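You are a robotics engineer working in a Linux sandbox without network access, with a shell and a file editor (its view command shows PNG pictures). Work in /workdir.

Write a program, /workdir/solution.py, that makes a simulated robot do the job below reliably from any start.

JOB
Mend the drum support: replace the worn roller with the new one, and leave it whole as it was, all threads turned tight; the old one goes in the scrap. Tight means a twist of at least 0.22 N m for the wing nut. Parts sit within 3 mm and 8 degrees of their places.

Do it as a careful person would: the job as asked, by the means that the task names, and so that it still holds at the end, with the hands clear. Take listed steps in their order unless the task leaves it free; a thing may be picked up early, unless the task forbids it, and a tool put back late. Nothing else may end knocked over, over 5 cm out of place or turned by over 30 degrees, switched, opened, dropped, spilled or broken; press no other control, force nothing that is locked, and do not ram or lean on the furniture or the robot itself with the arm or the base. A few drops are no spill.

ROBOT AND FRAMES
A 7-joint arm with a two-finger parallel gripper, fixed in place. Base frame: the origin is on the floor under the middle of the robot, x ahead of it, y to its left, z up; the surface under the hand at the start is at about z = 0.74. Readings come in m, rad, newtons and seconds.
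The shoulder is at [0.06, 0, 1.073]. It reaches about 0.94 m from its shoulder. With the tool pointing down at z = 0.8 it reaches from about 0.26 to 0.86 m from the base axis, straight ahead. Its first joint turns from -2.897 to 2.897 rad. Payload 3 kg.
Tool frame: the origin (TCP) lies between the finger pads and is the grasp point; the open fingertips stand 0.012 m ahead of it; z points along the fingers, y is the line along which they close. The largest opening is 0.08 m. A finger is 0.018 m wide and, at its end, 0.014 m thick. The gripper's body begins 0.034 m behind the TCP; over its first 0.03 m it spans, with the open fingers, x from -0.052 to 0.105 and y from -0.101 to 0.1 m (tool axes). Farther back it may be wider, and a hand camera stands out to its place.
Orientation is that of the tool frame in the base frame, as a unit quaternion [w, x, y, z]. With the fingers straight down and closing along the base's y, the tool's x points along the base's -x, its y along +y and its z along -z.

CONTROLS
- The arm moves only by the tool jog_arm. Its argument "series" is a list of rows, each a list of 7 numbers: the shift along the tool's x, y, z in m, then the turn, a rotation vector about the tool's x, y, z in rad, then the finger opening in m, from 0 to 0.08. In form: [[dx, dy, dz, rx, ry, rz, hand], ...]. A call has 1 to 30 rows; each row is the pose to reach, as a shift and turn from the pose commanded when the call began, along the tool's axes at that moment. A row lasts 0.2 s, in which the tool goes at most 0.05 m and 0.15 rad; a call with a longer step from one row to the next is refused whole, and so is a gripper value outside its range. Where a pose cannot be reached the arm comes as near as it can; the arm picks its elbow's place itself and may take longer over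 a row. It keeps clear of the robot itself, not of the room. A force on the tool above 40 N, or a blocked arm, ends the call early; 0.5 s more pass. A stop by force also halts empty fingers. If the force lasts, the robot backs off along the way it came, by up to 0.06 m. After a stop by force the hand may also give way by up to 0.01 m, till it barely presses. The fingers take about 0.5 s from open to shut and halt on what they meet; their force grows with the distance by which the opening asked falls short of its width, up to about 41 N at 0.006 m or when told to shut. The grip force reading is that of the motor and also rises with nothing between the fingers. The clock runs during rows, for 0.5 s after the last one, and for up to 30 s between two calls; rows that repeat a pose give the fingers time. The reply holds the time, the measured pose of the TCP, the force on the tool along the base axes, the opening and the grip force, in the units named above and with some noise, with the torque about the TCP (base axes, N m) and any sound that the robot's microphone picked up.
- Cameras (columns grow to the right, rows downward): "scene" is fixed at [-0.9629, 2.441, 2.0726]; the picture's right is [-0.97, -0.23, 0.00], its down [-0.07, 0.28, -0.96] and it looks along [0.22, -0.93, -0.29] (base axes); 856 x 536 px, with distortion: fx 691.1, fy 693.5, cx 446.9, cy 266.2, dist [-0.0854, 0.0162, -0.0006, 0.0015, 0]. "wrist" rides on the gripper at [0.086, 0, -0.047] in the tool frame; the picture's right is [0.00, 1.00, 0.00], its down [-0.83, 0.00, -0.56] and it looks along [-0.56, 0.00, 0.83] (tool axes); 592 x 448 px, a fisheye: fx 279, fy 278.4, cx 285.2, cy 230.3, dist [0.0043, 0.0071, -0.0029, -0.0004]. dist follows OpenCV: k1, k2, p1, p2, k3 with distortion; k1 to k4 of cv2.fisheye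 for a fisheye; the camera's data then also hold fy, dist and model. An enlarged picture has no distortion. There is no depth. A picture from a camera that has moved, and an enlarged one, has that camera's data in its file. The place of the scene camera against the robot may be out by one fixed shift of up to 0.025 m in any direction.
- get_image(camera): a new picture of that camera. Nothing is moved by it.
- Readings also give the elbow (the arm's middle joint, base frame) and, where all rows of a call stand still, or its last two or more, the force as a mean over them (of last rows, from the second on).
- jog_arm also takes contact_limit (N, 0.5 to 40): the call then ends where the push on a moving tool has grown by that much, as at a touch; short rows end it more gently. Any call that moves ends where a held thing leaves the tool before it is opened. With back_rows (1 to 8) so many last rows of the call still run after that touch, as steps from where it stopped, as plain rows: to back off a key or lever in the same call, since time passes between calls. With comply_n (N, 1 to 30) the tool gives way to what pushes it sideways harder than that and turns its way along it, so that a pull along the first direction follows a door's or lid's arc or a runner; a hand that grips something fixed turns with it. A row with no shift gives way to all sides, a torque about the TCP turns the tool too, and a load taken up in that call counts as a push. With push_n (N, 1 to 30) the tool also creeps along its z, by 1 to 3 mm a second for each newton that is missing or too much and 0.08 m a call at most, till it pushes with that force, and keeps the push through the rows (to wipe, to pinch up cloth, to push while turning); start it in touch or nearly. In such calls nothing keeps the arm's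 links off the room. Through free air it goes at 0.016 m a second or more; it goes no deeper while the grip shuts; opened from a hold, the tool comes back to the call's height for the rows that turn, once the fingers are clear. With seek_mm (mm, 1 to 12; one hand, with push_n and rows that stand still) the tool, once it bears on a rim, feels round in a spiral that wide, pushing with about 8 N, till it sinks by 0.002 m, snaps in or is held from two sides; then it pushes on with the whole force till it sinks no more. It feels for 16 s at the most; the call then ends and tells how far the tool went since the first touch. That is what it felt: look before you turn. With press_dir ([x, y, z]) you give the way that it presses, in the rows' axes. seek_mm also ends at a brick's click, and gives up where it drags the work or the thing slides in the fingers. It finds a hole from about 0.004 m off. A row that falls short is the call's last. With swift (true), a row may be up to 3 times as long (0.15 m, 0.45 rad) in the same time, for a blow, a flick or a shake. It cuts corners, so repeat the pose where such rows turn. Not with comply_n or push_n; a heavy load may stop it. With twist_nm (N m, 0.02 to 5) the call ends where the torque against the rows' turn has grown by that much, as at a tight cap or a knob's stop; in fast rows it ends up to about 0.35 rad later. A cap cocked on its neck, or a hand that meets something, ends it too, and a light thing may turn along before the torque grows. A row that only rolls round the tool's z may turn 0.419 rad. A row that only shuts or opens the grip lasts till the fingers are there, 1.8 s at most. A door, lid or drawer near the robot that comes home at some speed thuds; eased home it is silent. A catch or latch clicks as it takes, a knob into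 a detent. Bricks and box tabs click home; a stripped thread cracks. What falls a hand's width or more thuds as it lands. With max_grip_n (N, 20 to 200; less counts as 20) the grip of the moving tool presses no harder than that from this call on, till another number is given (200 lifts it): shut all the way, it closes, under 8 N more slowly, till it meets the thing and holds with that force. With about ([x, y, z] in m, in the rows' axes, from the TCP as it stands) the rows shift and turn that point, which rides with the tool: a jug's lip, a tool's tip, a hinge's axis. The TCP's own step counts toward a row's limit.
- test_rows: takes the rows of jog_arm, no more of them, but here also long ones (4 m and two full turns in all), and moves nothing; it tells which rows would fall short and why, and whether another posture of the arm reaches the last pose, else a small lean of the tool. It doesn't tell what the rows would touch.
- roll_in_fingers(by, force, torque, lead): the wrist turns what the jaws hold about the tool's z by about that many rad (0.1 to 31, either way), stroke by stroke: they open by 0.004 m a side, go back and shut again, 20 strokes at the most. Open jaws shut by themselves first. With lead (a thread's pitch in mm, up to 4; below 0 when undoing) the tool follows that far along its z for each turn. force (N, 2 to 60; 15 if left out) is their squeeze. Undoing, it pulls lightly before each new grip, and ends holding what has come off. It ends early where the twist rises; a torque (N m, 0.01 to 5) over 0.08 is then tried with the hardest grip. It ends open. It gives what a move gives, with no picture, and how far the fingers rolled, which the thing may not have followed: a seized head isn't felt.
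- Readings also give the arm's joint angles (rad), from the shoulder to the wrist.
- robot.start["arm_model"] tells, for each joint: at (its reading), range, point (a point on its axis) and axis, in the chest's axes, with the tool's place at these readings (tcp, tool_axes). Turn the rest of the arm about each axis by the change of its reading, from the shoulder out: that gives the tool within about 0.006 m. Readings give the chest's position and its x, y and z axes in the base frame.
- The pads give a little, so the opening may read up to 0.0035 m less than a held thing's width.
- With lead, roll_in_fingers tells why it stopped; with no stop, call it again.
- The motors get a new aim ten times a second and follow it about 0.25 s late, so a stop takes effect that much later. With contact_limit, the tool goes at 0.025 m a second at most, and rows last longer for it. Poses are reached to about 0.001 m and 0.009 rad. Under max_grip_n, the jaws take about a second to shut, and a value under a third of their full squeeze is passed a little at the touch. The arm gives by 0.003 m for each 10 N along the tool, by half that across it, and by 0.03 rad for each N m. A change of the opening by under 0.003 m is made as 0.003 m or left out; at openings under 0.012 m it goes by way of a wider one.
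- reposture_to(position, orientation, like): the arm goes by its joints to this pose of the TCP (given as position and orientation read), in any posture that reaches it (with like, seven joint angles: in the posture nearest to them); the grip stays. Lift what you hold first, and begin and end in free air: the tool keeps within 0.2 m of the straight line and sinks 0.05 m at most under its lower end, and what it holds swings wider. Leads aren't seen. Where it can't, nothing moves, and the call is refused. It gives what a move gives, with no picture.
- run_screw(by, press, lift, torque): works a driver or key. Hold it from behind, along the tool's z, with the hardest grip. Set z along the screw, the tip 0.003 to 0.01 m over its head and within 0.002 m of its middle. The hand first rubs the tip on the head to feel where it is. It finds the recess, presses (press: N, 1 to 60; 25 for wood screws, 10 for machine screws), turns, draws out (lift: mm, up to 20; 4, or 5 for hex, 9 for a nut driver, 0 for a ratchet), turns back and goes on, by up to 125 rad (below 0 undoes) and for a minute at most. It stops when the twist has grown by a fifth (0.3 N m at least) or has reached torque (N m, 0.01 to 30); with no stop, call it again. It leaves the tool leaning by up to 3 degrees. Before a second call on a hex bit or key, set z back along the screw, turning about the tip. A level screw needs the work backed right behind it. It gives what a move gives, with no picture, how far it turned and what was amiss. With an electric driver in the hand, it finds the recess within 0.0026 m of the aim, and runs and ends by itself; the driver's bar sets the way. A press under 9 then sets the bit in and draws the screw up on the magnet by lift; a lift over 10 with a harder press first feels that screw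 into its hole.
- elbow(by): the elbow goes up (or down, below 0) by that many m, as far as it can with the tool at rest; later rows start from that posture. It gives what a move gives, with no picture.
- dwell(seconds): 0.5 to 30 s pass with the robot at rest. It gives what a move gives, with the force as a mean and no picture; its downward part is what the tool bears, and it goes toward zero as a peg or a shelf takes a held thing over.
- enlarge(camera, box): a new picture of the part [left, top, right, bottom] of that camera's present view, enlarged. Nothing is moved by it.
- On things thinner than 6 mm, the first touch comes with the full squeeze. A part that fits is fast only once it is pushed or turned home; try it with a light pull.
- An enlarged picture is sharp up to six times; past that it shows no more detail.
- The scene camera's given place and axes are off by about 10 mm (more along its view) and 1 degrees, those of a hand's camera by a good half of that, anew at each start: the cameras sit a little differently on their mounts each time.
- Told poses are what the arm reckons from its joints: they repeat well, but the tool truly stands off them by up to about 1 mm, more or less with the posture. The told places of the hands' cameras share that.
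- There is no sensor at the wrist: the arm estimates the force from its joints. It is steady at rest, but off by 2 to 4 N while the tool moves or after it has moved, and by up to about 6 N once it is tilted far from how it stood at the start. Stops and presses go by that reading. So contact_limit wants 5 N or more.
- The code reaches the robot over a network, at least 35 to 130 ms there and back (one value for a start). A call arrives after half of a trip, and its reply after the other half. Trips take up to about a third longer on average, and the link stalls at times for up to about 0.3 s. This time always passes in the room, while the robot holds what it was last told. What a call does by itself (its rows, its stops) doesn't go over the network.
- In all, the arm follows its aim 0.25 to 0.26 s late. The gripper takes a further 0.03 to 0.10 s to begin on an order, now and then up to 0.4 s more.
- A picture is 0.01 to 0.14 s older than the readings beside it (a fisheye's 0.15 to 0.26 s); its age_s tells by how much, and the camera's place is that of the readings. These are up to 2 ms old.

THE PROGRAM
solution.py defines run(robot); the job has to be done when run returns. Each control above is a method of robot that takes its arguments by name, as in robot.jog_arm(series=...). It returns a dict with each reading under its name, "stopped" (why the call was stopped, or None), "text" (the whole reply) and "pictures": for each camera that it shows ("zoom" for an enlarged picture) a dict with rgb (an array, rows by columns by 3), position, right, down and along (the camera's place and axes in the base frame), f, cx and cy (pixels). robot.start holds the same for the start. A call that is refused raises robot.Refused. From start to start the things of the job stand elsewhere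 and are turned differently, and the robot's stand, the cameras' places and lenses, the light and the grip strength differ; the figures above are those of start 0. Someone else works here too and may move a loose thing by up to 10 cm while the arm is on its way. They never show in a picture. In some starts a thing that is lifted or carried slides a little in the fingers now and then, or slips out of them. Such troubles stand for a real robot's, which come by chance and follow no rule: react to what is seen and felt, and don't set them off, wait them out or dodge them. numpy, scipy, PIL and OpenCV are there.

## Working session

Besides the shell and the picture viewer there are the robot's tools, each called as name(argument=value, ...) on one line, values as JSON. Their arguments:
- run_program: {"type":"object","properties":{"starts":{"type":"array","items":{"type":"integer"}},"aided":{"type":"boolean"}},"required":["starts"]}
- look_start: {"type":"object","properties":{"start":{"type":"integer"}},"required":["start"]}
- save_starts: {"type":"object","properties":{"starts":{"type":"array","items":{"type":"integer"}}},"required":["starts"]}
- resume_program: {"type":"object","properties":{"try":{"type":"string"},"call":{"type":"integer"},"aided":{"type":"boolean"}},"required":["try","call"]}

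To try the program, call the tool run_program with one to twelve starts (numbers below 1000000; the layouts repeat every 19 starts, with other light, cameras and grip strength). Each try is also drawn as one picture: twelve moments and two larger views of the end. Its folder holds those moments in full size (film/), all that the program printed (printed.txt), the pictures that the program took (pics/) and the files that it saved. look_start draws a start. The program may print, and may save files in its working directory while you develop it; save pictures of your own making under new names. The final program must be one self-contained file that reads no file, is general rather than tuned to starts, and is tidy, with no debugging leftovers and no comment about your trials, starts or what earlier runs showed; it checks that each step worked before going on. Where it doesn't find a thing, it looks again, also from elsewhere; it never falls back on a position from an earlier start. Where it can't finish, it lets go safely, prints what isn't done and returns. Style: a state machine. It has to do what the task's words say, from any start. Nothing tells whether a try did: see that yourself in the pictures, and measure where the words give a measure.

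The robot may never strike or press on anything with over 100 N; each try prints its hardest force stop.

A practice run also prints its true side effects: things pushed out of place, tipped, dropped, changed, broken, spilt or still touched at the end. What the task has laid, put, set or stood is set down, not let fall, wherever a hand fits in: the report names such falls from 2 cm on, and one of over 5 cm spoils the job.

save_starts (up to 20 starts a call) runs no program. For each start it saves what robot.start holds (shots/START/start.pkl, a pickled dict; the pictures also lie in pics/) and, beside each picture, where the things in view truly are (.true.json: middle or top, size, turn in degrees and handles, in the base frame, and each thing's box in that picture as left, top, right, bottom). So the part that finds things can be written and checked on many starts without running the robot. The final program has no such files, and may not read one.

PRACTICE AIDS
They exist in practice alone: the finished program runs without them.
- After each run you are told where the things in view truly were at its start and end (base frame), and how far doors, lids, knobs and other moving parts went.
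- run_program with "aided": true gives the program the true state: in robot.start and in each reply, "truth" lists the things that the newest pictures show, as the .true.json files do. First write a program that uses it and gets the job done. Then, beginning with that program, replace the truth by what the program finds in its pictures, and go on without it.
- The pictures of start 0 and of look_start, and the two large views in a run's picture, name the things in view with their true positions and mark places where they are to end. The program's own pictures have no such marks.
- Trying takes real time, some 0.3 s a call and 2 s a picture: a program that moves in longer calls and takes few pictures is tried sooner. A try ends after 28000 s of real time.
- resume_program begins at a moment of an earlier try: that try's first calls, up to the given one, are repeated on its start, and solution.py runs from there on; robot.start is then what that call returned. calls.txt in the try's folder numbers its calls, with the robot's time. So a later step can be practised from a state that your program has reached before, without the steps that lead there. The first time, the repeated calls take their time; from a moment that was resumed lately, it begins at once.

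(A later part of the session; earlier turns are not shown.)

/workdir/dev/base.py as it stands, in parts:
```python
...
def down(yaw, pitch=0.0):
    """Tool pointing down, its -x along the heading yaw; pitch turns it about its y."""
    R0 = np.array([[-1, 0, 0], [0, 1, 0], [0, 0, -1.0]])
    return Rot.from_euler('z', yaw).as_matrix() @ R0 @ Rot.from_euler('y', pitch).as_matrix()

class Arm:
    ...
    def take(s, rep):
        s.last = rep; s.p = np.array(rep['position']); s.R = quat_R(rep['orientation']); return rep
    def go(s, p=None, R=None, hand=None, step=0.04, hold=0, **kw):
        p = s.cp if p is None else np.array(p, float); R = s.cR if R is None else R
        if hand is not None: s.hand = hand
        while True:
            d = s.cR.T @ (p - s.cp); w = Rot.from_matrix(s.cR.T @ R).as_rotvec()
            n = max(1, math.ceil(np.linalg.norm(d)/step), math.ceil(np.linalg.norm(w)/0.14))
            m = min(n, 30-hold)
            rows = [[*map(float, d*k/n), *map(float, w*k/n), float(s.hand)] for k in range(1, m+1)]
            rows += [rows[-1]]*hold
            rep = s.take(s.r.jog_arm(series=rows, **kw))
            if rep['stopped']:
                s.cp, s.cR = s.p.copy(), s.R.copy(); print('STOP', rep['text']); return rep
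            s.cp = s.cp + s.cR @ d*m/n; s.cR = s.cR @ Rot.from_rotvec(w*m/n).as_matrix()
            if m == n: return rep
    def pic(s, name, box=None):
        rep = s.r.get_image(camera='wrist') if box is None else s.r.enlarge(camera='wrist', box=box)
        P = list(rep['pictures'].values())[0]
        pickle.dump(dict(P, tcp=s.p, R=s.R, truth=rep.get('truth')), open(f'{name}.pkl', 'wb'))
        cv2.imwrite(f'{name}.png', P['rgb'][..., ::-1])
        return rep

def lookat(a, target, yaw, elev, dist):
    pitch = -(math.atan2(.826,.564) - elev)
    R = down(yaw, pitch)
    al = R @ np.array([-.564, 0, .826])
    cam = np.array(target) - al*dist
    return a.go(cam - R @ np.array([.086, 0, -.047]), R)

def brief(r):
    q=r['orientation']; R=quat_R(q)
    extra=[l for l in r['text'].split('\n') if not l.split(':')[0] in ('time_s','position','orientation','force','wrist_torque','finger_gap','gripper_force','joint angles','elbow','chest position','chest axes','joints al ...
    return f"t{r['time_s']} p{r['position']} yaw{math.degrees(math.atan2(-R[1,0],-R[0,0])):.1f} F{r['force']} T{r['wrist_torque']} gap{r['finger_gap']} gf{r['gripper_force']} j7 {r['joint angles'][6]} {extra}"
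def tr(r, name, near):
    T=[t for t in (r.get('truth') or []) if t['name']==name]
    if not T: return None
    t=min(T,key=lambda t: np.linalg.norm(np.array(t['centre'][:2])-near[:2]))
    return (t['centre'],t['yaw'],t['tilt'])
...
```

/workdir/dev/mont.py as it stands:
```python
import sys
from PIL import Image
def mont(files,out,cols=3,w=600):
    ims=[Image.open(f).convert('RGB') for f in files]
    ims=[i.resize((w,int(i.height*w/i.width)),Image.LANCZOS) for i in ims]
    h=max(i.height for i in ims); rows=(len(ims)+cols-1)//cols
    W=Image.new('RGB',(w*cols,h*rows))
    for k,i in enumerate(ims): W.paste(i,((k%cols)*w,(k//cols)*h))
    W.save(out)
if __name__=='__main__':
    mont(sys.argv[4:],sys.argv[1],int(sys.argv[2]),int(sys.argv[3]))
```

run_program(starts=[0], aided=true)

```text
start 0: the program ran to its end; ended at 104 s after 66 calls; force stops 0; side effects: dr nut b is still touched; picture: runs/004_start0/film.png
truly, at the start (base frame, m): roller middle [0.66, 0.08, 0.764], turned -90.0 degrees; shaft brace middle [0.685, 0.08, 0.795], turned -90.0 degrees; roller middle [0.525, -0.098, 0.752], turned -125.0 degrees; shaft brace middle [0.685, -0.08, 0.795], turned -90.0 degrees; triangle clip middle [0.663, 0.08, 0.78], turned -90.0 degrees; wing nut middle [0.66, 0.08, 0.805], turned -90.0 degrees; triangle clip middle [0.663, -0.08, 0.78], turned -90.0 degrees; wing nut middle [0.66, -0.08, 0.805], turned -90.0 degrees; worn roller middle [0.66, -0.08, 0.764], turned -90.0 degrees; scrap top [0.66, 0.28, 0.744], turned -90.0 degrees; scrap tray middle [0.66, 0.28, 0.754], turned -90.0 degrees
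truly, at the end (base frame, m): roller middle [0.66, 0.08, 0.764], turned -90.0 degrees; shaft brace middle [0.685, 0.08, 0.795], turned -90.0 degrees; roller middle [0.525, -0.098, 0.752], turned -125.0 degrees; shaft brace middle [0.685, -0.08, 0.795], turned -90.0 degrees; triangle clip middle [0.663, 0.08, 0.78], turned -90.0 degrees; wing nut middle [0.66, 0.08, 0.805], turned -90.0 degrees; triangle clip middle [0.663, -0.08, 0.78], turned -90.0 degrees; wing nut middle [0.66, -0.077, 0.835], turned -89.0 degrees; worn roller middle [0.66, -0.08, 0.764], turned -90.0 degrees; scrap top [0.66, 0.28, 0.744], turned -90.0 degrees; leaflet middle [0.939, 0.037, 0.873], turned -101.0 degrees; scrap tray middle [0.66, 0.28, 0.754], turned -90.0 degrees
141] yaw-90.2 F[0.9, 0.1, 1.3] T[0.0, 0.04, 0.04] gap0.05 gf0.0 j7 1.204 []
0 t8.5 p[0.6601, -0.0812, 0.8144] yaw90.3 F[-1.0, -5.0, 0.3] T[-0.21, 0.07, 0.09] gap0.0111 gf40.8 j7 -1.553 [] ([0.66, -0.08, 0.805], 90.0, 0)
1 t15.7 p[0.66, -0.0819, 0.8156] yaw90.2 F[-0.9, -4.7, -0.7] T[-0.04, 0.12, 0.07] gap0.0111 gf40.9 j7 -1.545 [] ([0.66, -0.08, 0.806], -90.0, 0)
2 t23.0 p[0.6598, -0.082, 0.8156] yaw90.2 F[-0.4, -5.4, 2.0] T[-0.06, 0.09, 0.07] gap0.0111 gf41.6 j7 -1.536 [] ([0.66, -0.08, 0.806], 90.0, 0)
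3 t29.9 p[0.6598, -0.0818, 0.8167] yaw90.2 F[-0.3, -4.6, 0.2] T[-0.05, 0.05, 0.06] gap0.0111 gf41.4 j7 -1.534 [] ([0.66, -0.08, 0.807], -90.0, 0)
4 t37.1 p[0.6599, -0.0816, 0.8173] yaw90.2 F[0.0, -4.7, 1.0] T[-0.03, 0.14, 0.14] gap0.0108 gf41.2 j7 -1.531 [] ([0.66, -0.08, 0.808], 91.0, 0)
   pull 0.0 [5.9, -4.8, -8.1] ([0.66, -0.08, 0.808], 91.0, 0)
5 t46.6 p[0.6599, -0.0824, 0.8178] yaw90.2 F[0.8, -6.1, -0.3] T[0.08, 0.04, 0.06] gap0.0108 gf41.1 j7 -1.538 [] ([0.66, -0.08, 0.808], -89.0, 0)
   pull 0.0001 [4.5, -6.6, -8.6] ([0.66, -0.08, 0.808], -89.0, 0)
6 t55.6 p[0.66, -0.0824, 0.8187] yaw89.9 F[-0.5, -3.0, -0.1] T[-0.16, -0.05, 0.12] gap0.0108 gf41.0 j7 -1.534 [] ([0.66, -0.08, 0.808], 90.0, 0)
   pull 0.0 [3.2, -4.5, -8.4] ([0.66, -0.08, 0.809], 90.0, 0)
7 t64.9 p[0.6599, -0.0815, 0.8193] yaw90.4 F[5.1, -3.7, 0.6] T[0.09, 0.22, 0.04] gap0.0108 gf40.9 j7 -1.538 [] ([0.66, -0.08, 0.809], -90.0, 0)
   pull 0.0001 [6.5, -5.7, -7.5] ([0.66, -0.08, 0.809], -90.0, 0)
8 t74.0 p[0.6599, -0.0822, 0.8194] yaw90.0 F[-0.1, -5.4, 0.0] T[-0.09, 0.0, -0.01] gap0.0108 gf41.0 j7 -1.527 [] ([0.66, -0.08, 0.81], 90.0, 0)
   pull 0.0 [3.1, -5.9, -7.9] ([0.66, -0.08, 0.81], 91.0, 0)
9 t83.2 p[0.6597, -0.0823, 0.8198] yaw90.0 F[0.8, -6.0, 0.4] T[-0.08, 0.04, 0.01] gap0.0108 gf41.0 j7 -1.527 [] ([0.66, -0.08, 0.81], -89.0, 0)
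   pull 0.0 [4.0, -6.6, -8.1] ([0.66, -0.08, 0.81], -89.0, 0)
10 t92.6 p[0.6597, -0.0816, 0.8212] yaw90.2 F[0.4, -3.5, 0.7] T[-0.13, 0.27, 0.08] gap0.0108 gf40.6 j7 -1.527 [] ([0.66, -0.08, 0.811], 91.0, 0)
   pull 0.0 [6.3, -4.6, -8.3] ([0.66, -0.08, 0.811], 91.0, 0)
11 t101.7 p[0.6597, -0.0811, 0.8214] yaw90.3 F[1.2, -3.1, 0.9] T[-0.23, 0.07, 0.04] gap0.0108 gf41.5 j7 -1.534 [] ([0.66, -0.08, 0.811], -88.0, 1)
   pull 0.0048 [1.9, -2.5, 1.2] ([0.66, -0.078, 0.816], -88.0, 6)
([0.66, -0.078, 0.816], -88.0, 6)
t103.9 p[0.6595, -0.0789, 0.8453] yaw90.1 F[0.5, -0.5, -0.1] T[0.05, -0.06, 0.12] gap0.0108 gf40.8 j7 -1.546 []
([0.66, -0.077, 0.835], -89.0, 6)
```

```bash
cd /workdir/runs/004_start0; python3 ../../dev/mont.py ../../pics/m.png 3 500 ../003_start0/b0.png b1.png b2.png; head -12 calls.txt
```

```text
1 3.4 s jog_arm
2 5.0 s jog_arm
3 6.2 s jog_arm
4 8.5 s jog_arm
5 9.9 s jog_arm
6 12.2 s jog_arm
7 13.4 s jog_arm
8 15.7 s jog_arm
9 17.1 s jog_arm
10 19.5 s jog_arm
11 20.7 s jog_arm
12 23.0 s jog_arm
```

View /workdir/pics/m.png

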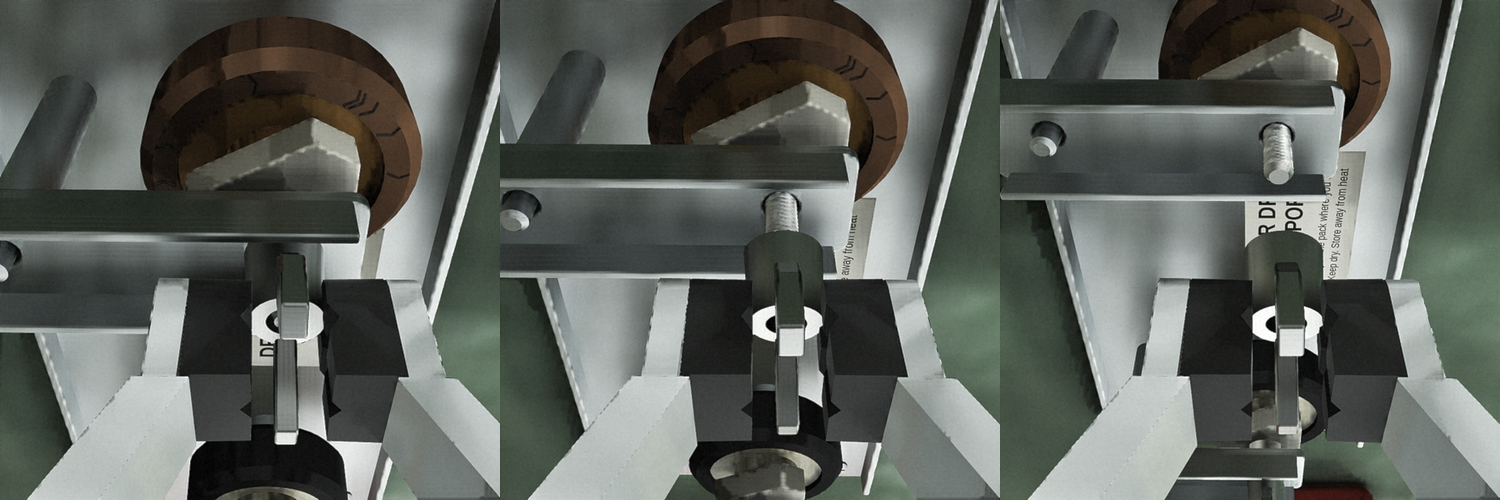

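```bash
cd /workdir; cat >> dev/base.py <<'EOF'

def settle(a, p, R, tol=0.0002, n=4, verbose=False):
    p=np.array(p,float)
    for k in range(n):
        e=p-a.p; w=Rot.from_matrix(R@a.R.T).as_rotvec()
        if verbose: print('   settle',k,(e*1000).round(1),np.degrees(w).round(2))
        if np.linalg.norm(e)<tol and np.linalg.norm(w)<0.004: break
        a.go(a.cp+e, Rot.from_rotvec(w).as_matrix()@a.cR)
EOF
cat dev/base.py > solution.py; cat >> solution.py <<'EOF'

def run(robot):
    a = Arm(robot); a.hand=0
    c=np.array([0.66,-0.08,0.805])
    a.go([0.66,-0.08,0.87])
    pn=np.array([0.50,0.04,0.775])
    a.go([0.50,0.04,0.87],down(math.pi/2)); a.go(pn); settle(a,pn,down(math.pi/2),verbose=True)
    r=a.go(a.cp-[0,0,0.02],contact_limit=6,step=0.004); print('nut down',brief(r),tr(r,'wing nut',pn))
    r=a.go(hand=0.04); print(brief(r),tr(r,'wing nut',pn))
    a.go(a.cp+[0,0,0.1]); 
    lookat(a,[0.5,0.04,0.75],0,math.radians(50),0.15); r=a.pic('nut',[215,160,355,300]); print(tr(r,'wing nut',pn))
    # brace
    a.go([0.6,-0.04,0.9],down(0),hand=0.05)
    lookat(a,[0.68,-0.08,0.79],0,math.radians(80),0.17); a.pic('brace0',[185,130,385,330])
    pb=np.array([0.685,-0.08,0.7985])
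    a.go(pb+[0,0,0.03],down(0)); settle(a,pb+[0,0,0.03],down(0),verbose=True)
    a.go(a.cp-[0,0,0.03]); settle(a,pb,down(0),verbose=True)
    r=a.go(hand=0.0,hold=2); print('grip brace',brief(r),tr(r,'shaft brace',pb))
    for k in range(6):
        r=a.go(a.cp+[0,0,0.004]); print(brief(r),tr(r,'shaft brace',pb))
    r=a.go(a.cp+[0,0,0.03]); a.pic('brace1',[135,140,435,440])
    pn=np.array([0.52,0.12,0.76])
    a.go([0.52,0.12,0.85]); a.go(pn); 
    r=a.go(a.cp-[0,0,0.02],contact_limit=6,step=0.004); print('brace down',brief(r),tr(r,'shaft brace',pn))
    r=a.go(hand=0.05); print(brief(r),tr(r,'shaft brace',pn))
    a.go(a.cp+[0,0,0.1]); 
    lookat(a,[0.52,0.12,0.745],0,math.radians(85),0.17); r=a.pic('brace2',[185,130,385,330]); print(tr(r,'shaft brace',pn))
    a.go([0.6,-0.04,0.9],down(0),hand=0.06)
    lookat(a,[0.67,-0.08,0.78],0,math.radians(85),0.17); a.pic('clip0',[215,160,355,300])
    lookat(a,[0.67,-0.08,0.78],math.pi/2,math.radians(30),0.19); a.pic('clip1',[205,150,365,310])
    a.go([0.66,-0.08,0.88],down(0),hand=0.06)
EOF
```

```text
(no output)
```

resume_program(try="004_start0", call=66, aided=true)

```text
start 0: the program ran to its end; ended at 157 s after 47 calls; force stops 0; side effects: none; picture: runs/005_start0/film.png
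truly, at the start (base frame, m): roller middle [0.66, 0.08, 0.764], turned -90.0 degrees; shaft brace middle [0.685, 0.08, 0.795], turned -90.0 degrees; roller middle [0.525, -0.098, 0.752], turned -125.0 degrees; shaft brace middle [0.685, -0.08, 0.795], turned -90.0 degrees; triangle clip middle [0.663, 0.08, 0.78], turned -90.0 degrees; wing nut middle [0.66, 0.08, 0.805], turned -90.0 degrees; triangle clip middle [0.663, -0.08, 0.78], turned -90.0 degrees; wing nut middle [0.66, -0.08, 0.805], turned -90.0 degrees; worn roller middle [0.66, -0.08, 0.764], turned -90.0 degrees; scrap top [0.66, 0.28, 0.744], turned -90.0 degrees; scrap tray middle [0.66, 0.28, 0.754], turned -90.0 degrees
truly, at the end (base frame, m): roller middle [0.66, 0.08, 0.764], turned -90.0 degrees; shaft brace middle [0.685, 0.08, 0.795], turned -90.0 degrees; roller middle [0.525, -0.098, 0.752], turned -125.0 degrees; shaft brace middle [0.52, 0.12, 0.745], turned -90.0 degrees; triangle clip middle [0.663, 0.08, 0.78], turned -90.0 degrees; wing nut middle [0.66, 0.08, 0.805], turned -90.0 degrees; triangle clip middle [0.663, -0.08, 0.78], turned -90.0 degrees; wing nut middle [0.5, 0.041, 0.752], turned -89.0 degrees; worn roller middle [0.66, -0.08, 0.764], turned -90.0 degrees; scrap top [0.66, 0.28, 0.744], turned -90.0 degrees; leaflet middle [0.939, 0.037, 0.873], turned -101.0 degrees; scrap tray middle [0.66, 0.28, 0.754], turned -90.0 degrees
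.11  0.11 -0.23]
   settle 1 [0.6 0.3 0.1] [-0.11  0.   -0.23]
   settle 2 [-0.1  1.1 -0.2] [ 0.23 -0.23  0.34]
   settle 3 [-0.7 -0.8 -0.2] [ 0.11  0.23 -0.11]
   settle 0 [0.4 0.4 0.4] [ 0.11 -0.11  0.  ]
   settle 1 [-0.3 -0.7 -0.9] [ 0.11 -0.11  0.  ]
   settle 2 [0.2 0.5 0.9] [-0.34 -0.23  0.  ]
   settle 3 [-0.1  0.4 -0.5] [0.   0.46 0.  ]
grip brace t132.2 p[0.685, -0.0802, 0.7978] yaw-0.0 F[0.6, -1.9, 0.6] T[-0.06, 0.08, 0.15] gap0.0254 gf41.1 j7 -0.052 ['mean force: [0.83, -1.33, 0.83]'] ([0.685, -0.079, 0.795], -90.0, 0)
t133.0 p[0.6852, -0.0798, 0.8024] yaw-0.0 F[1.0, 0.3, -0.8] T[-0.24, 0.02, -0.01] gap0.0254 gf40.9 j7 -0.052 [] ([0.685, -0.079, 0.799], -90.0, 0)
t133.9 p[0.6847, -0.0798, 0.806] yaw0.1 F[0.1, -2.5, 0.2] T[0.0, 0.02, 0.17] gap0.0254 gf40.7 j7 -0.054 [] ([0.685, -0.079, 0.803], -90.0, 0)
t134.7 p[0.6844, -0.0799, 0.8103] yaw-0.0 F[0.6, -0.3, -0.8] T[-0.03, 0.05, 0.06] gap0.0254 gf40.9 j7 -0.056 [] ([0.685, -0.079, 0.807], -90.0, 0)
t135.7 p[0.6851, -0.0792, 0.8137] yaw-0.0 F[1.5, -0.2, -0.5] T[0.09, 0.07, 0.07] gap0.0254 gf40.9 j7 -0.056 [] ([0.685, -0.079, 0.811], -90.0, 0)
t136.5 p[0.6848, -0.0795, 0.8179] yaw-0.0 F[0.9, -1.2, 0.0] T[0.1, 0.1, 0.04] gap0.0254 gf40.9 j7 -0.056 [] ([0.685, -0.079, 0.815], -90.0, 0)
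t137.3 p[0.685, -0.0795, 0.8217] yaw-0.0 F[0.3, 0.4, -0.8] T[-0.05, 0.03, 0.08] gap0.0254 gf41.0 j7 -0.058 [] ([0.685, -0.079, 0.819], -90.0, 0)
STOP time_s: 143.1
position: [0.5203, 0.1199, 0.752]
orientation: [0.0, 0.0, 1.0, -0.001]
force: [0.7, -0.7, 0.4]
wrist_torque: [0.06, 0.04, 0.15]
finger_gap: 0.0254
gripper_force: 41.5
joint angles: [0.08, 0.49, 0.129, 2.421, -0.264, 0.243, 0.449]
elbow: [0.2789, 0.0279, 1.3131]
joints allow a turn about the tool's z of: [2.618, -4.712]
chest position: [-0.0001, 0.0, 1.073]
chest axes: [[1.0, 0.0, 0.0], [0.0, 1.0, 0.0], [0.0, 0.0, 1.0]]
stopped in row 4: the force on the tool changed by as much as was asked; the commanded pose now lies on the row's line, as far along as the tool got
brace down t143.1 p[0.5203, 0.1199, 0.752] yaw-0.0 F[0.7, -0.7, 0.4] T[0.06, 0.04, 0.15] gap0.0254 gf41.5 j7 0.449 ["stopped in row 4: the force on the tool changed by as much as was asked; the commanded pose now lies on the row's line, as far along as the tool got"] ([0.52, 0.12, 0.75], -90.0, 0)
t144.1 p[0.5203, 0.1199, 0.752] yaw-0.0 F[0.9, -0.4, 0.7] T[-0.02, 0.08, 0.15] gap0.0505 gf0.2 j7 0.45 ['mean force: [0.79, -0.54, 0.76]'] ([0.52, 0.12, 0.745], -90.0, 0)
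([0.52, 0.12, 0.745], -90.0, 0)
```

```bash
cd /workdir/runs/005_start0; head -24 printed.txt | cut -c1-250 | grep -v -E '^(orient|force|wrist|finger|gripper|joint|elbow|chest)'; python3 ../../dev/mont.py ../../pics/m.png 3 540 nut.png brace0.png brace1.png brace2.png clip0.png clip1.png; tail -2 calls.txt
```

```text
   settle 0 [-0.3  0.2  1.6] [ 0.    0.32 -0.16]
   settle 1 [-0.9 -0.1 -0.7] [0.  0.  0.4]
   settle 2 [0.1 0.3 0.4] [ 0.    0.   -0.16]
   settle 3 [ 0.3  0.2 -0.5] [ 0.    0.   -0.16]
STOP time_s: 113.0
position: [0.5001, 0.0402, 0.7623]
stopped in row 6: the force on the tool changed by as much as was asked; the commanded pose now lies on the row's line, as far along as the tool got
nut down t113.0 p[0.5001, 0.0402, 0.7623] yaw89.7 F[0.0, 1.0, 0.4] T[-0.1, -0.05, 0.17] gap0.0108 gf40.6 j7 -1.155 ["stopped in row 6: the force on the tool changed by as much as was asked; the commanded pose now lies on the row's line, as far along 
t114.0 p[0.5001, 0.0402, 0.7623] yaw89.7 F[0.1, 1.1, 0.6] T[-0.09, -0.03, 0.17] gap0.04 gf0.0 j7 -1.155 ['mean force: [0.02, 1.07, 0.59]'] ([0.5, 0.041, 0.752], -89.0, 0)
([0.5, 0.041, 0.752], -89.0, 0)
   settle 0 [-0.7 -1.4 -0.1] [-0.11  0.11 -0.23]
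   settle 1 [0.6 0.3 0.1] [-0.11  0.   -0.23]
   settle 2 [-0.1  1.1 -0.2] [ 0.23 -0.23  0.34]
   settle 3 [-0.7 -0.8 -0.2] [ 0.11  0.23 -0.11]
112 153.5 s enlarge
113 156.6 s jog_arm
```

View /workdir/pics/m.png

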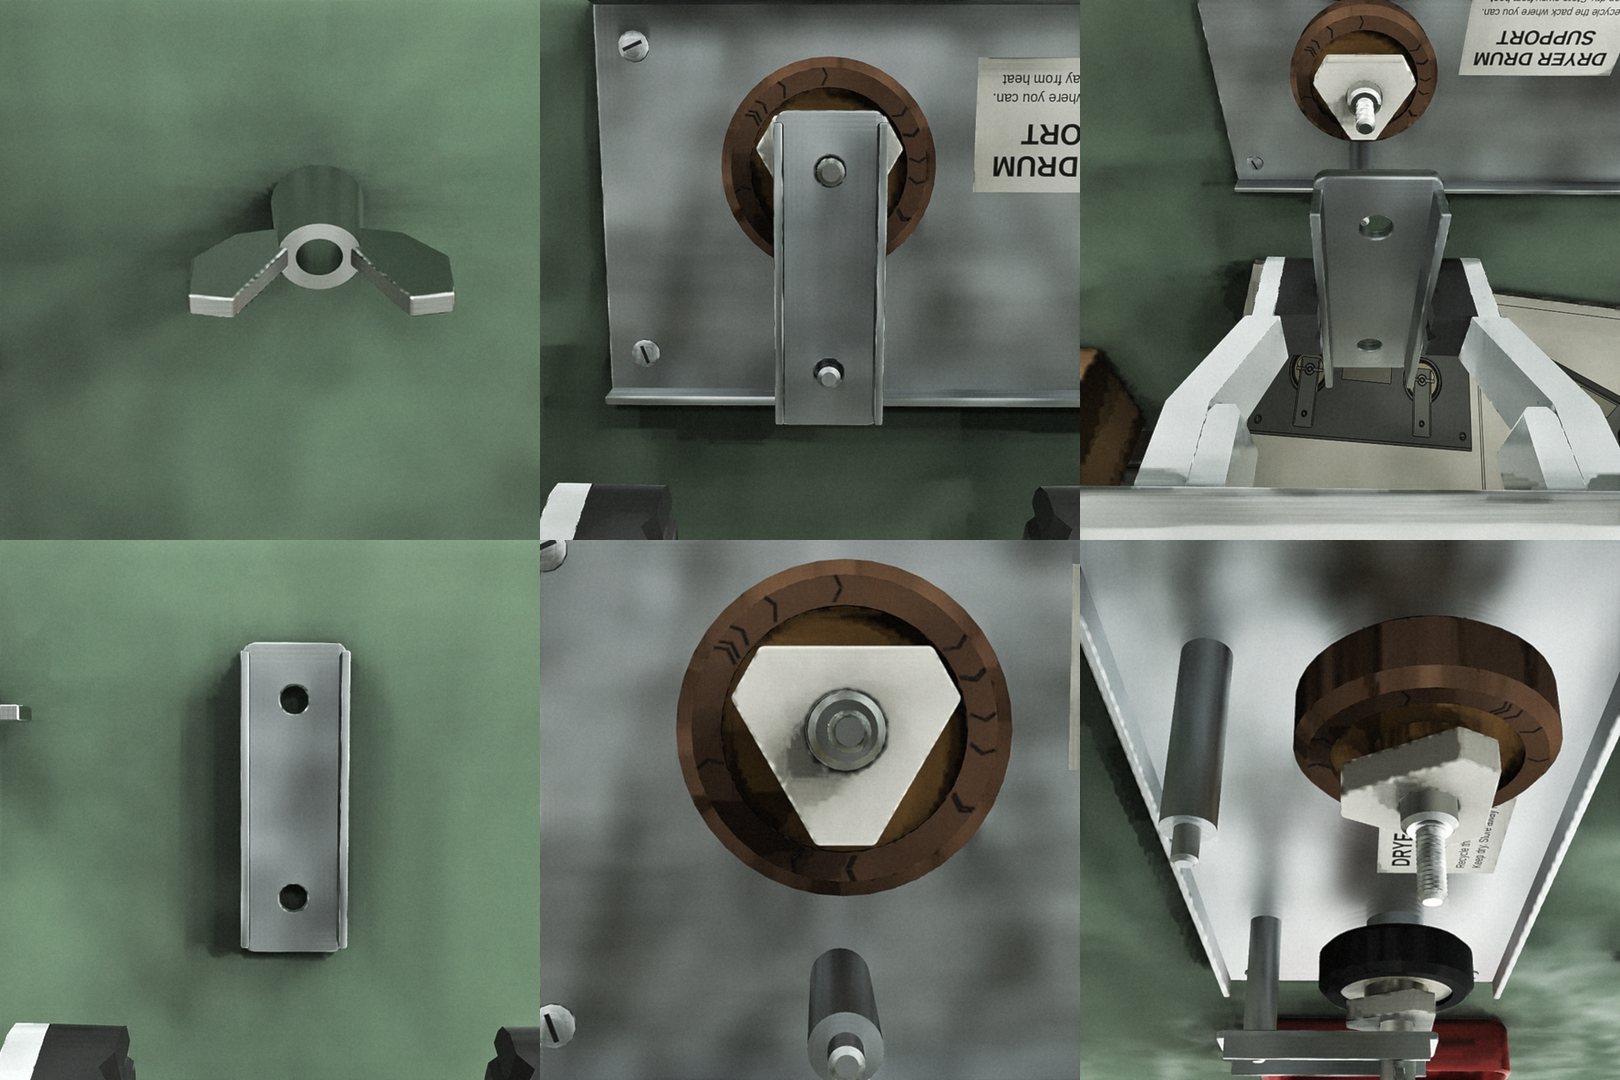

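```bash
cd /workdir; cat dev/base.py > solution.py; cat >> solution.py <<'EOF'

def run(robot):
    a = Arm(robot); a.hand=0.06
    c=np.array([0.66,-0.08,0.805])
    def e(tag):
        print(tag,((a.p-a.cp)*1000).round(1),np.degrees(Rot.from_matrix(a.R@a.cR.T).as_rotvec()).round(2),a.last['force'])
    for k in range(3): a.go(); e('still')
    for k in range(2): a.take(robot.dwell(seconds=1)); e('dwell')
    for k in range(6): a.go(a.cp+[0.0002,0,0]); e('x+0.2')
    for k in range(4): a.go(a.cp+[0,0.001,0]); e('y+1')
    for k in range(3):
        a.go(a.cp+[0,0,-0.01]); e('down'); a.go(a.cp+[0,0,0.01]); e('up')
    for k in range(3):
        a.go(a.cp+[0,0,-0.01],step=0.002,hold=3); e('down slow'); a.go(a.cp+[0,0,0.01],step=0.002,hold=3); e('up slow')
    # clip
    yaw=math.radians(-30); Y=yaw+math.pi/2
    d=np.array([math.cos(Y),math.sin(Y),0])   # long flat's side
    pc=np.array([0.66,-0.08,0.7895])-0.003*d
    a.go(pc+[0,0,0.04],down(yaw),hand=0.045); a.go(pc,step=0.01)
    r=a.go(hand=0.0,hold=2); print('grip clip',brief(r),tr(r,'triangle clip',pc))
    for k in range(7):
        r=a.go(a.cp+[0,0,0.003]); print(brief(r),tr(r,'triangle clip',pc))
    r=a.go(a.cp+[0,0,0.03]); a.pic('clip1',[135,140,435,440])
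    pn=np.array([0.50,-0.03,0.765])
    a.go([0.50,-0.03,0.85]); a.go(pn); 
    r=a.go(a.cp-[0,0,0.02],contact_limit=6,step=0.004); print('clip down',brief(r),tr(r,'triangle clip',pn))
    r=a.go(hand=0.05); a.go(a.cp+[0,0,0.1]); 
    lookat(a,[0.50,-0.03,0.745],0,math.radians(85),0.17); r=a.pic('clip2',[225,170,345,290]); print(tr(r,'triangle clip',pn))
    a.go([0.6,-0.04,0.9],down(0),hand=0.075)
    lookat(a,[0.66,-0.08,0.776],0,math.radians(85),0.17); a.pic('rol0',[215,160,355,300])
    pc=np.array([0.66,-0.08,0.777])
    a.go(pc+[0,0,0.06],down(0)); r=a.go(pc,step=0.01,contact_limit=8); print(brief(r))
    r=a.go(hand=0.0,hold=2); print('grip roller',brief(r),tr(r,'worn roller',pc))
    for k in range(5):
        r=a.go(a.cp+[0,0,0.006]); print(brief(r),tr(r,'worn roller',pc))
    r=a.go(a.cp+[0,0,0.06]); a.pic('rol1',[135,140,435,440])
    a.go([0.66,0.28,0.87]); a.go([0.66,0.28,0.78])
    r=a.go(a.cp-[0,0,0.03],contact_limit=6,step=0.004); print('roller down',brief(r),tr(r,'worn roller',pn))
    r=a.go(hand=0.075); a.go(a.cp+[0,0,0.12]); 
    lookat(a,[0.67,-0.08,0.776],0,math.radians(85),0.17); a.pic('sh0',[205,150,365,310])
    lookat(a,[0.68,-0.08,0.775],math.pi/2,math.radians(25),0.2); a.pic('sh1',[205,150,365,310])
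    a.go([0.66,-0.08,0.89],down(0),hand=0.075)
EOF
```

```text
(no output)
```

resume_program(try="005_start0", call=113, aided=true)

```text
start 0: the program ran to its end; ended at 244 s after 69 calls; force stops 0; side effects: none; picture: runs/006_start0/film.png
truly, at the start (base frame, m): roller middle [0.66, 0.08, 0.764], turned -90.0 degrees; shaft brace middle [0.685, 0.08, 0.795], turned -90.0 degrees; roller middle [0.525, -0.098, 0.752], turned -125.0 degrees; shaft brace middle [0.685, -0.08, 0.795], turned -90.0 degrees; triangle clip middle [0.663, 0.08, 0.78], turned -90.0 degrees; wing nut middle [0.66, 0.08, 0.805], turned -90.0 degrees; triangle clip middle [0.663, -0.08, 0.78], turned -90.0 degrees; wing nut middle [0.66, -0.08, 0.805], turned -90.0 degrees; worn roller middle [0.66, -0.08, 0.764], turned -90.0 degrees; scrap top [0.66, 0.28, 0.744], turned -90.0 degrees; scrap tray middle [0.66, 0.28, 0.754], turned -90.0 degrees
truly, at the end (base frame, m): roller middle [0.66, 0.08, 0.764], turned -90.0 degrees; shaft brace middle [0.685, 0.08, 0.795], turned -90.0 degrees; roller middle [0.525, -0.098, 0.752], turned -125.0 degrees; shaft brace middle [0.52, 0.12, 0.745], turned -90.0 degrees; triangle clip middle [0.663, 0.08, 0.78], turned -90.0 degrees; wing nut middle [0.66, 0.08, 0.805], turned -90.0 degrees; triangle clip middle [0.504, -0.028, 0.744], turned -90.0 degrees; wing nut middle [0.5, 0.041, 0.752], turned -89.0 degrees; worn roller middle [0.662, 0.28, 0.756], turned -90.0 degrees; scrap top [0.661, 0.28, 0.744], turned -90.0 degrees; leaflet middle [0.939, 0.037, 0.873], turned -101.0 degrees; scrap tray middle [0.661, 0.28, 0.754], turned -90.0 degrees
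ition: [-0.0001, 0.0, 1.073]
chest axes: [[1.0, 0.0, 0.0], [0.0, 1.0, 0.0], [0.0, 0.0, 1.0]]
stopped in row 5: the force on the tool changed by as much as was asked; the commanded pose now lies on the row's line, as far along as the tool got
clip down t206.2 p[0.4994, -0.0311, 0.7532] yaw-29.5 F[0.6, 0.4, 1.4] T[0.02, 0.02, -0.04] gap0.0308 gf40.8 j7 0.466 ["stopped in row 5: the force on the tool changed by as much as was asked; the commanded pose now lies on the row's line, as far along as the tool got"] ([0.504, -0.028, 0.744], -90.0, 0)
([0.504, -0.028, 0.744], -90.0, 0)
t218.0 p[0.6604, -0.0804, 0.7769] yaw-0.2 F[1.0, 0.3, -0.6] T[0.05, 0.03, 0.2] gap0.0748 gf0.1 j7 -0.094 []
grip roller t219.4 p[0.6604, -0.0804, 0.777] yaw-0.2 F[0.8, 0.3, -0.7] T[0.02, 0.03, 0.23] gap0.0567 gf41.0 j7 -0.094 ['mean force: [0.92, 0.25, -0.67]'] ([0.66, -0.08, 0.764], -90.0, 0)
t220.3 p[0.6601, -0.0805, 0.7827] yaw-0.2 F[0.9, -0.4, -0.7] T[0.17, 0.0, -0.01] gap0.0567 gf41.4 j7 -0.094 [] ([0.66, -0.08, 0.77], -90.0, 0)
t221.1 p[0.6601, -0.0805, 0.7895] yaw-0.2 F[1.0, -0.4, -0.7] T[0.06, 0.08, 0.03] gap0.0567 gf40.6 j7 -0.096 [] ([0.66, -0.08, 0.777], -90.0, 0)
t221.9 p[0.6602, -0.0806, 0.7945] yaw-0.2 F[-0.2, 0.4, 0.7] T[-0.08, -0.14, 0.03] gap0.0567 gf41.0 j7 -0.096 [] ([0.66, -0.08, 0.782], -90.0, 0)
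t222.8 p[0.6602, -0.0804, 0.8014] yaw-0.2 F[0.3, -0.3, 0.4] T[-0.04, 0.01, 0.0] gap0.0567 gf40.7 j7 -0.096 [] ([0.66, -0.08, 0.789], -90.0, 0)
t223.6 p[0.6602, -0.0806, 0.807] yaw-0.2 F[0.7, 0.5, -0.3] T[-0.04, 0.07, -0.05] gap0.0567 gf40.7 j7 -0.098 [] ([0.66, -0.08, 0.794], -90.0, 0)
STOP time_s: 230.4
position: [0.6623, 0.2798, 0.7688]
orientation: [-0.001, 0.002, 1.0, 0.001]
force: [-0.2, -0.9, 0.5]
wrist_torque: [-0.01, -0.02, 0.09]
finger_gap: 0.0567
gripper_force: 40.5
joint angles: [0.325, 0.796, 0.119, 1.716, -0.14, 0.639, 0.524]
elbow: [0.325, 0.099, 1.2358]
joints allow a turn about the tool's z of: [2.094, -4.712]
chest position: [-0.0001, 0.0, 1.073]
chest axes: [[1.0, 0.0, 0.0], [0.0, 1.0, 0.0], [0.0, 0.0, 1.0]]
stopped in row 5: the force on the tool changed by as much as was asked; the commanded pose now lies on the row's line, as far along as the tool got
roller down t230.4 p[0.6623, 0.2798, 0.7688] yaw-0.2 F[-0.2, -0.9, 0.5] T[-0.01, -0.02, 0.09] gap0.0567 gf40.5 j7 0.524 ["stopped in row 5: the force on the tool changed by as much as was asked; the commanded pose now lies on the row's line, as far along as the tool got"] ([0.662, 0.28, 0.756], -90.0, 0)
```

```bash
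cd /workdir/runs/006_start0; head -36 printed.txt | cut -c1-200 ; python3 ../../dev/mont.py ../../pics/m.png 3 500 clip1.png clip2.png rol0.png rol1.png sh0.png sh1.png; tail -1 calls.txt
```

```text
still [-0.1  0.  -0.3] [ 0.11 -0.    0.34] [0.6, -0.9, -0.2]
still [-0.1  0.  -0.2] [ 0.11 -0.    0.34] [0.5, -0.9, 0.0]
still [-0.1  0.  -0.2] [ 0.11 -0.    0.34] [0.5, -0.9, -0.1]
dwell [-0.1  0.  -0.2] [ 0.11 -0.    0.34] [0.5, -0.9, -0.1]
dwell [-0.1  0.  -0.2] [ 0.11 -0.    0.34] [0.5, -0.9, -0.1]
x+0.2 [-0.3  0.  -0.2] [ 0.11 -0.    0.34] [0.6, -0.8, 0.0]
x+0.2 [-0.5  0.  -0.2] [ 0.11 -0.    0.34] [0.6, -0.9, 0.0]
x+0.2 [-0.7  0.  -0.2] [ 0.11 -0.    0.34] [0.6, -0.8, -0.1]
x+0.2 [-0.9  0.  -0.2] [ 0.11 -0.    0.34] [0.5, -0.9, -0.1]
x+0.2 [ 0.1  0.3 -0.4] [ 0.11 -0.    0.34] [0.4, -0.8, 0.3]
x+0.2 [ 0.   0.2 -0.2] [ 0.11 -0.    0.34] [0.3, -0.7, 0.2]
y+1 [-0.3  0.2 -0.1] [ 0.11 -0.    0.34] [1.0, -0.7, 0.4]
y+1 [-0.6  0.2 -0.1] [ 0.11 -0.    0.34] [1.4, 0.0, 0.0]
y+1 [ 0.   0.3 -0.2] [ 0.11 -0.    0.34] [0.7, 0.1, -0.1]
y+1 [-0.4 -0.3  0. ] [ 0.11 -0.    0.34] [0.8, -0.2, 0.4]
down [-0.1 -0.2  0.4] [ 0.11 -0.    0.34] [0.9, 0.6, 0.0]
up [-0.7 -0.1 -0.4] [ 0.11 -0.    0.34] [0.6, -0.2, -0.1]
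down [-0.2 -0.2  0.6] [ 0.11 -0.    0.34] [0.4, 0.0, -0.2]
up [-0.6 -0.3 -0.1] [ 0.11 -0.    0.34] [1.3, 0.0, -0.6]
down [-0.3 -0.1  0.4] [ 0.11 -0.    0.34] [0.8, 0.4, 0.1]
up [-0.7 -0.2  0.2] [ 0.11 -0.    0.34] [1.3, -1.1, -0.6]
down slow [0.1 0.5 0.1] [ 0.11 -0.    0.34] [2.0, 0.6, 0.1]
up slow [-0.3  0.3  0. ] [ 0.11 -0.    0.34] [0.6, -0.5, 1.1]
down slow [-0.2  0.1  0.4] [ 0.11 -0.    0.34] [0.6, -0.4, 0.5]
up slow [-0.3  0.5  0.2] [ 0.11 -0.    0.34] [0.1, -0.3, 0.7]
down slow [-0.3  0.4  0.2] [ 0.11 -0.    0.34] [0.8, -0.2, 1.3]
up slow [-0.4  0.2 -0.2] [ 0.11 -0.    0.34] [0.8, 0.0, -0.3]
grip clip t194.7 p[0.6584, -0.083, 0.7893] yaw-29.7 F[0.9, 0.0, 0.6] T[0.08, 0.08, 0.04] gap0.0308 gf41.1 j7 0.393 ['mean force: [0.78, -0.02, 0.63]'] ([0.663, -0.08, 0.78], -90.0, 0)
t195.6 p[0.6584, -0.083, 0.7893] yaw-29.7 F[3.8, -0.6, -5.8] T[0.07, 0.02, 0.04] gap0.0308 gf40.6 j7 0.393 [] ([0.663, -0.08, 0.78], -90.0, 0)
t196.4 p[0.6584, -0.083, 0.7893] yaw-29.7 F[6.8, -0.9, -12.4] T[0.04, -0.01, 0.04] gap0.0308 gf41.0 j7 0.393 [] ([0.663, -0.08, 0.78], -90.0, 0)
t197.2 p[0.658, -0.0827, 0.7983] yaw-29.7 F[0.3, -0.3, -0.1] T[0.01, -0.09, 0.12] gap0.0308 gf41.3 j7 0.389 ['heard: pop'] ([0.662, -0.08, 0.789], -90.0, 0)
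t198.0 p[0.6582, -0.0827, 0.8018] yaw-29.7 F[1.2, 0.2, 0.2] T[0.01, -0.02, 0.06] gap0.0308 gf40.6 j7 0.389 [] ([0.662, -0.08, 0.792], -90.0, 0)
t198.9 p[0.6582, -0.0828, 0.8046] yaw-29.7 F[1.2, 1.1, 0.6] T[-0.05, 0.02, 0.07] gap0.0308 gf41.7 j7 0.389 [] ([0.662, -0.08, 0.795], -90.0, 0)
t199.7 p[0.6582, -0.0826, 0.8079] yaw-29.7 F[1.5, 0.0, -0.7] T[0.14, 0.04, 0.03] gap0.0308 gf41.1 j7 0.389 [] ([0.662, -0.08, 0.799], -90.0, 0)
t200.6 p[0.6581, -0.0828, 0.8103] yaw-29.7 F[0.7, 0.4, -0.3] T[0.06, 0.01, -0.06] gap0.0308 gf41.0 j7 0.389 [] ([0.662, -0.08, 0.801], -90.0, 0)
STOP time_s: 206.2
182 243.8 s jog_arm
```

View /workdir/pics/m.png

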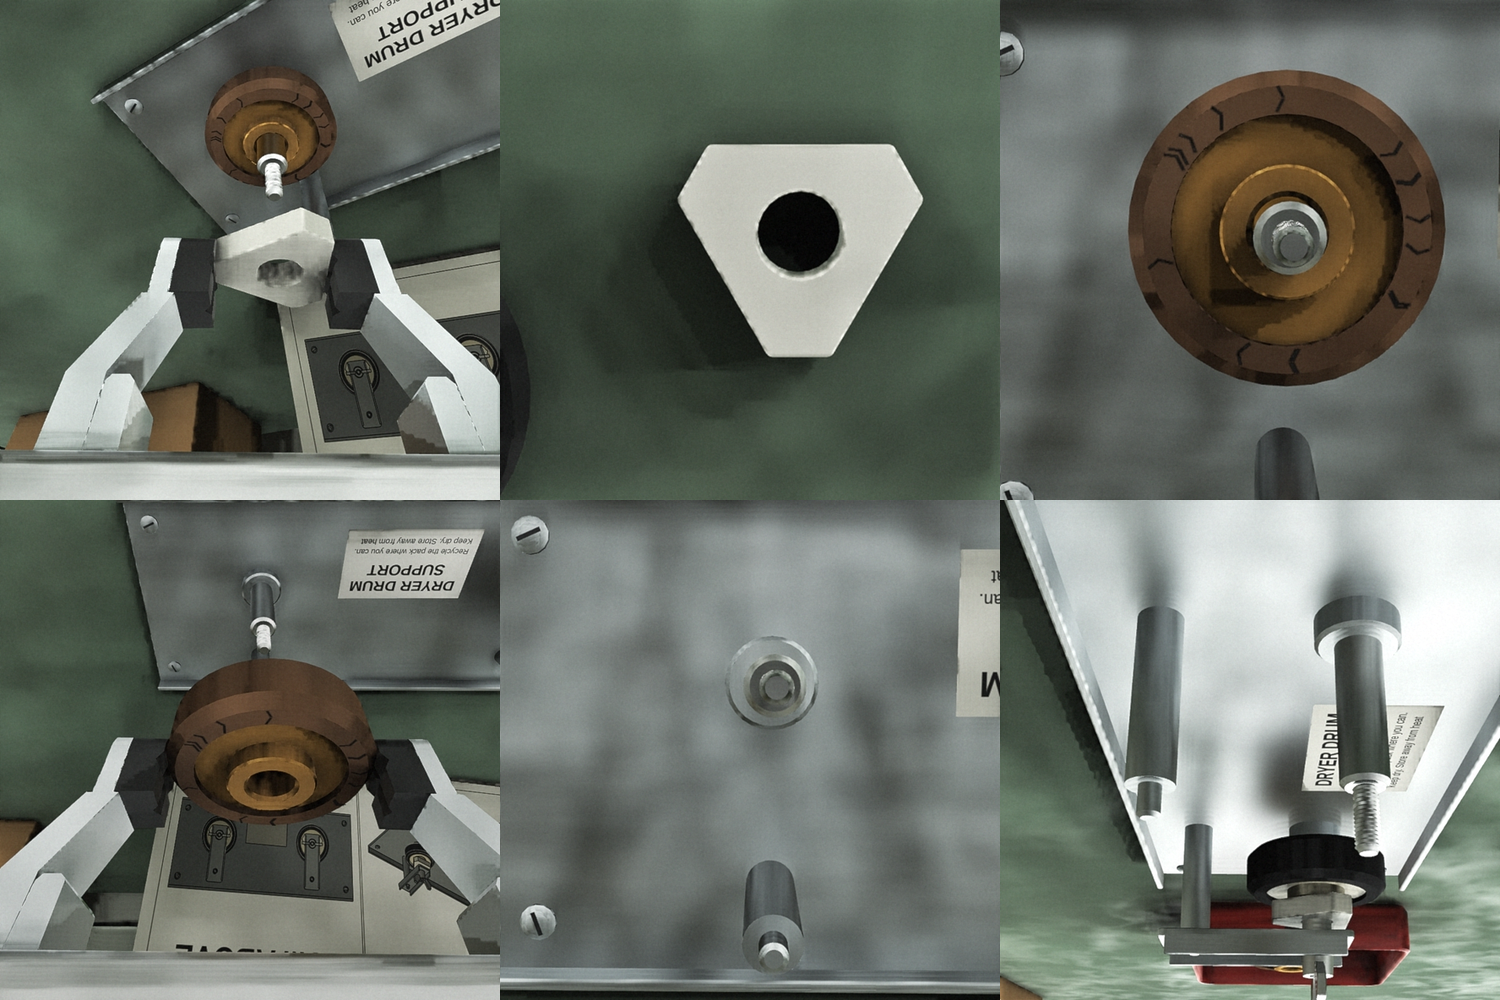

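```bash
cd /workdir; cat >> dev/base.py <<'EOF'
def spin(a, ang, dz, hand, rate=0.4, **kw):
    n=math.ceil(abs(ang)/rate)
    rows=[[0,0,-dz*k/n,0,0,-ang*k/n,hand] for k in range(1,n+1)]
    r=a.take(a.r.jog_arm(series=rows,**kw)); a.hand=hand
    if r['stopped']: a.cp,a.cR=a.p.copy(),a.R.copy()
    else: a.cp=a.cp+a.cR@np.array([0,0,-dz]); a.cR=a.cR@Rot.from_euler('z',-ang).as_matrix()
    return r
EOF
sed -i "s/print('STOP', rep\['text'\]); //" dev/base.py
cat dev/base.py > solution.py; cat >> solution.py <<'EOF'

def run(robot):
    a = Arm(robot); a.hand=0.08
    c=np.array([0.66,-0.08,0.805])
    a.go([0.525,-0.098,0.88],down(0)); a.go([0.525,-0.098,0.765]); r=a.go(hand=0,hold=2); print('grip',brief(r))
    a.go([0.525,-0.098,0.85]); a.go([0.66,-0.08,0.85]); a.go([0.66,-0.08,0.835])
    r=a.go([0.66,-0.08,0.77],contact_limit=8,step=0.004); print('roller on',brief(r),tr(r,'roller',c))
    a.go(hand=0.075); a.go([0.66,-0.08,0.87])
    yaw=math.radians(-30); Y=yaw+math.pi/2
    d=np.array([math.cos(Y),math.sin(Y),0])
    pc=np.array([0.501,-0.028,0.754])-0.003*d
    a.go(pc+[0,0,0.1],down(yaw),hand=0.045); a.go(pc,step=0.02)
    r=a.go(hand=0.0,hold=2); print('grip clip',brief(r),tr(r,'triangle clip',pc))
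    a.go(pc+[0,0,0.09]); pc=np.array([0.66,-0.08,0.790])-0.003*d
    a.go(pc+[0,0,0.05]); r=a.go(pc+[0,0,0.035]); print(brief(r),tr(r,'triangle clip',pc))
    r=a.go(pc-[0,0,0.005],contact_limit=7,step=0.004); print('clip on',brief(r),tr(r,'triangle clip',c))
    for k in range(6):
        r=a.go(a.cp-[0,0,0.002]); print(brief(r),tr(r,'triangle clip',c))
        if 'heard' in r['text']: break
    a.go(a.p); a.go(hand=0.045); a.go([0.66,-0.08,0.87])
    pb=np.array([0.52,0.12,0.7535])
    a.go(pb+[0,0,0.1],down(0),hand=0.045); a.go(pb,step=0.02)
    r=a.go(hand=0.0,hold=2); print('grip brace',brief(r),tr(r,'shaft brace',pb))
    a.go(pb+[0,0,0.09]); pb=np.array([0.685,-0.08,0.8035])
    a.go(pb+[0,0,0.04]); r=a.go(pb+[0,0,0.022]); print(brief(r),tr(r,'shaft brace',pb))
    r=a.go(pb-[0,0,0.005],contact_limit=7,step=0.004); print('brace on',brief(r),tr(r,'shaft brace',c))
    a.go(hand=0.045); a.go([0.66,-0.08,0.87])
    pn=np.array([0.5,0.041,0.7615])
    a.go(pn+[0,0,0.1],down(math.pi/2),hand=0.04); a.go(pn,step=0.02)
    r=a.go(hand=0.0,hold=2); print('grip nut',brief(r),tr(r,'wing nut',pn))
    a.go(pn+[0,0,0.09]); pn=np.array([0.66,-0.08,0.8145])
    a.go(pn+[0,0,0.04]); r=a.go(pn+[0,0,0.02]); print(brief(r),tr(r,'wing nut',pn))
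    r=a.go(pn,contact_limit=6,step=0.004); print('nut on',brief(r),tr(r,'wing nut',c))
    for k in range(14):
        r=spin(a,-math.pi,-0.0005,0.0,rate=0.2,twist_nm=0.3); print(k,brief(r), tr(r,'wing nut',c))
        if r['stopped']: break
        a.go(hand=0.05); spin(a,math.pi,0,0.05); a.go(hand=0)
EOF
```

```text
(no output)
```

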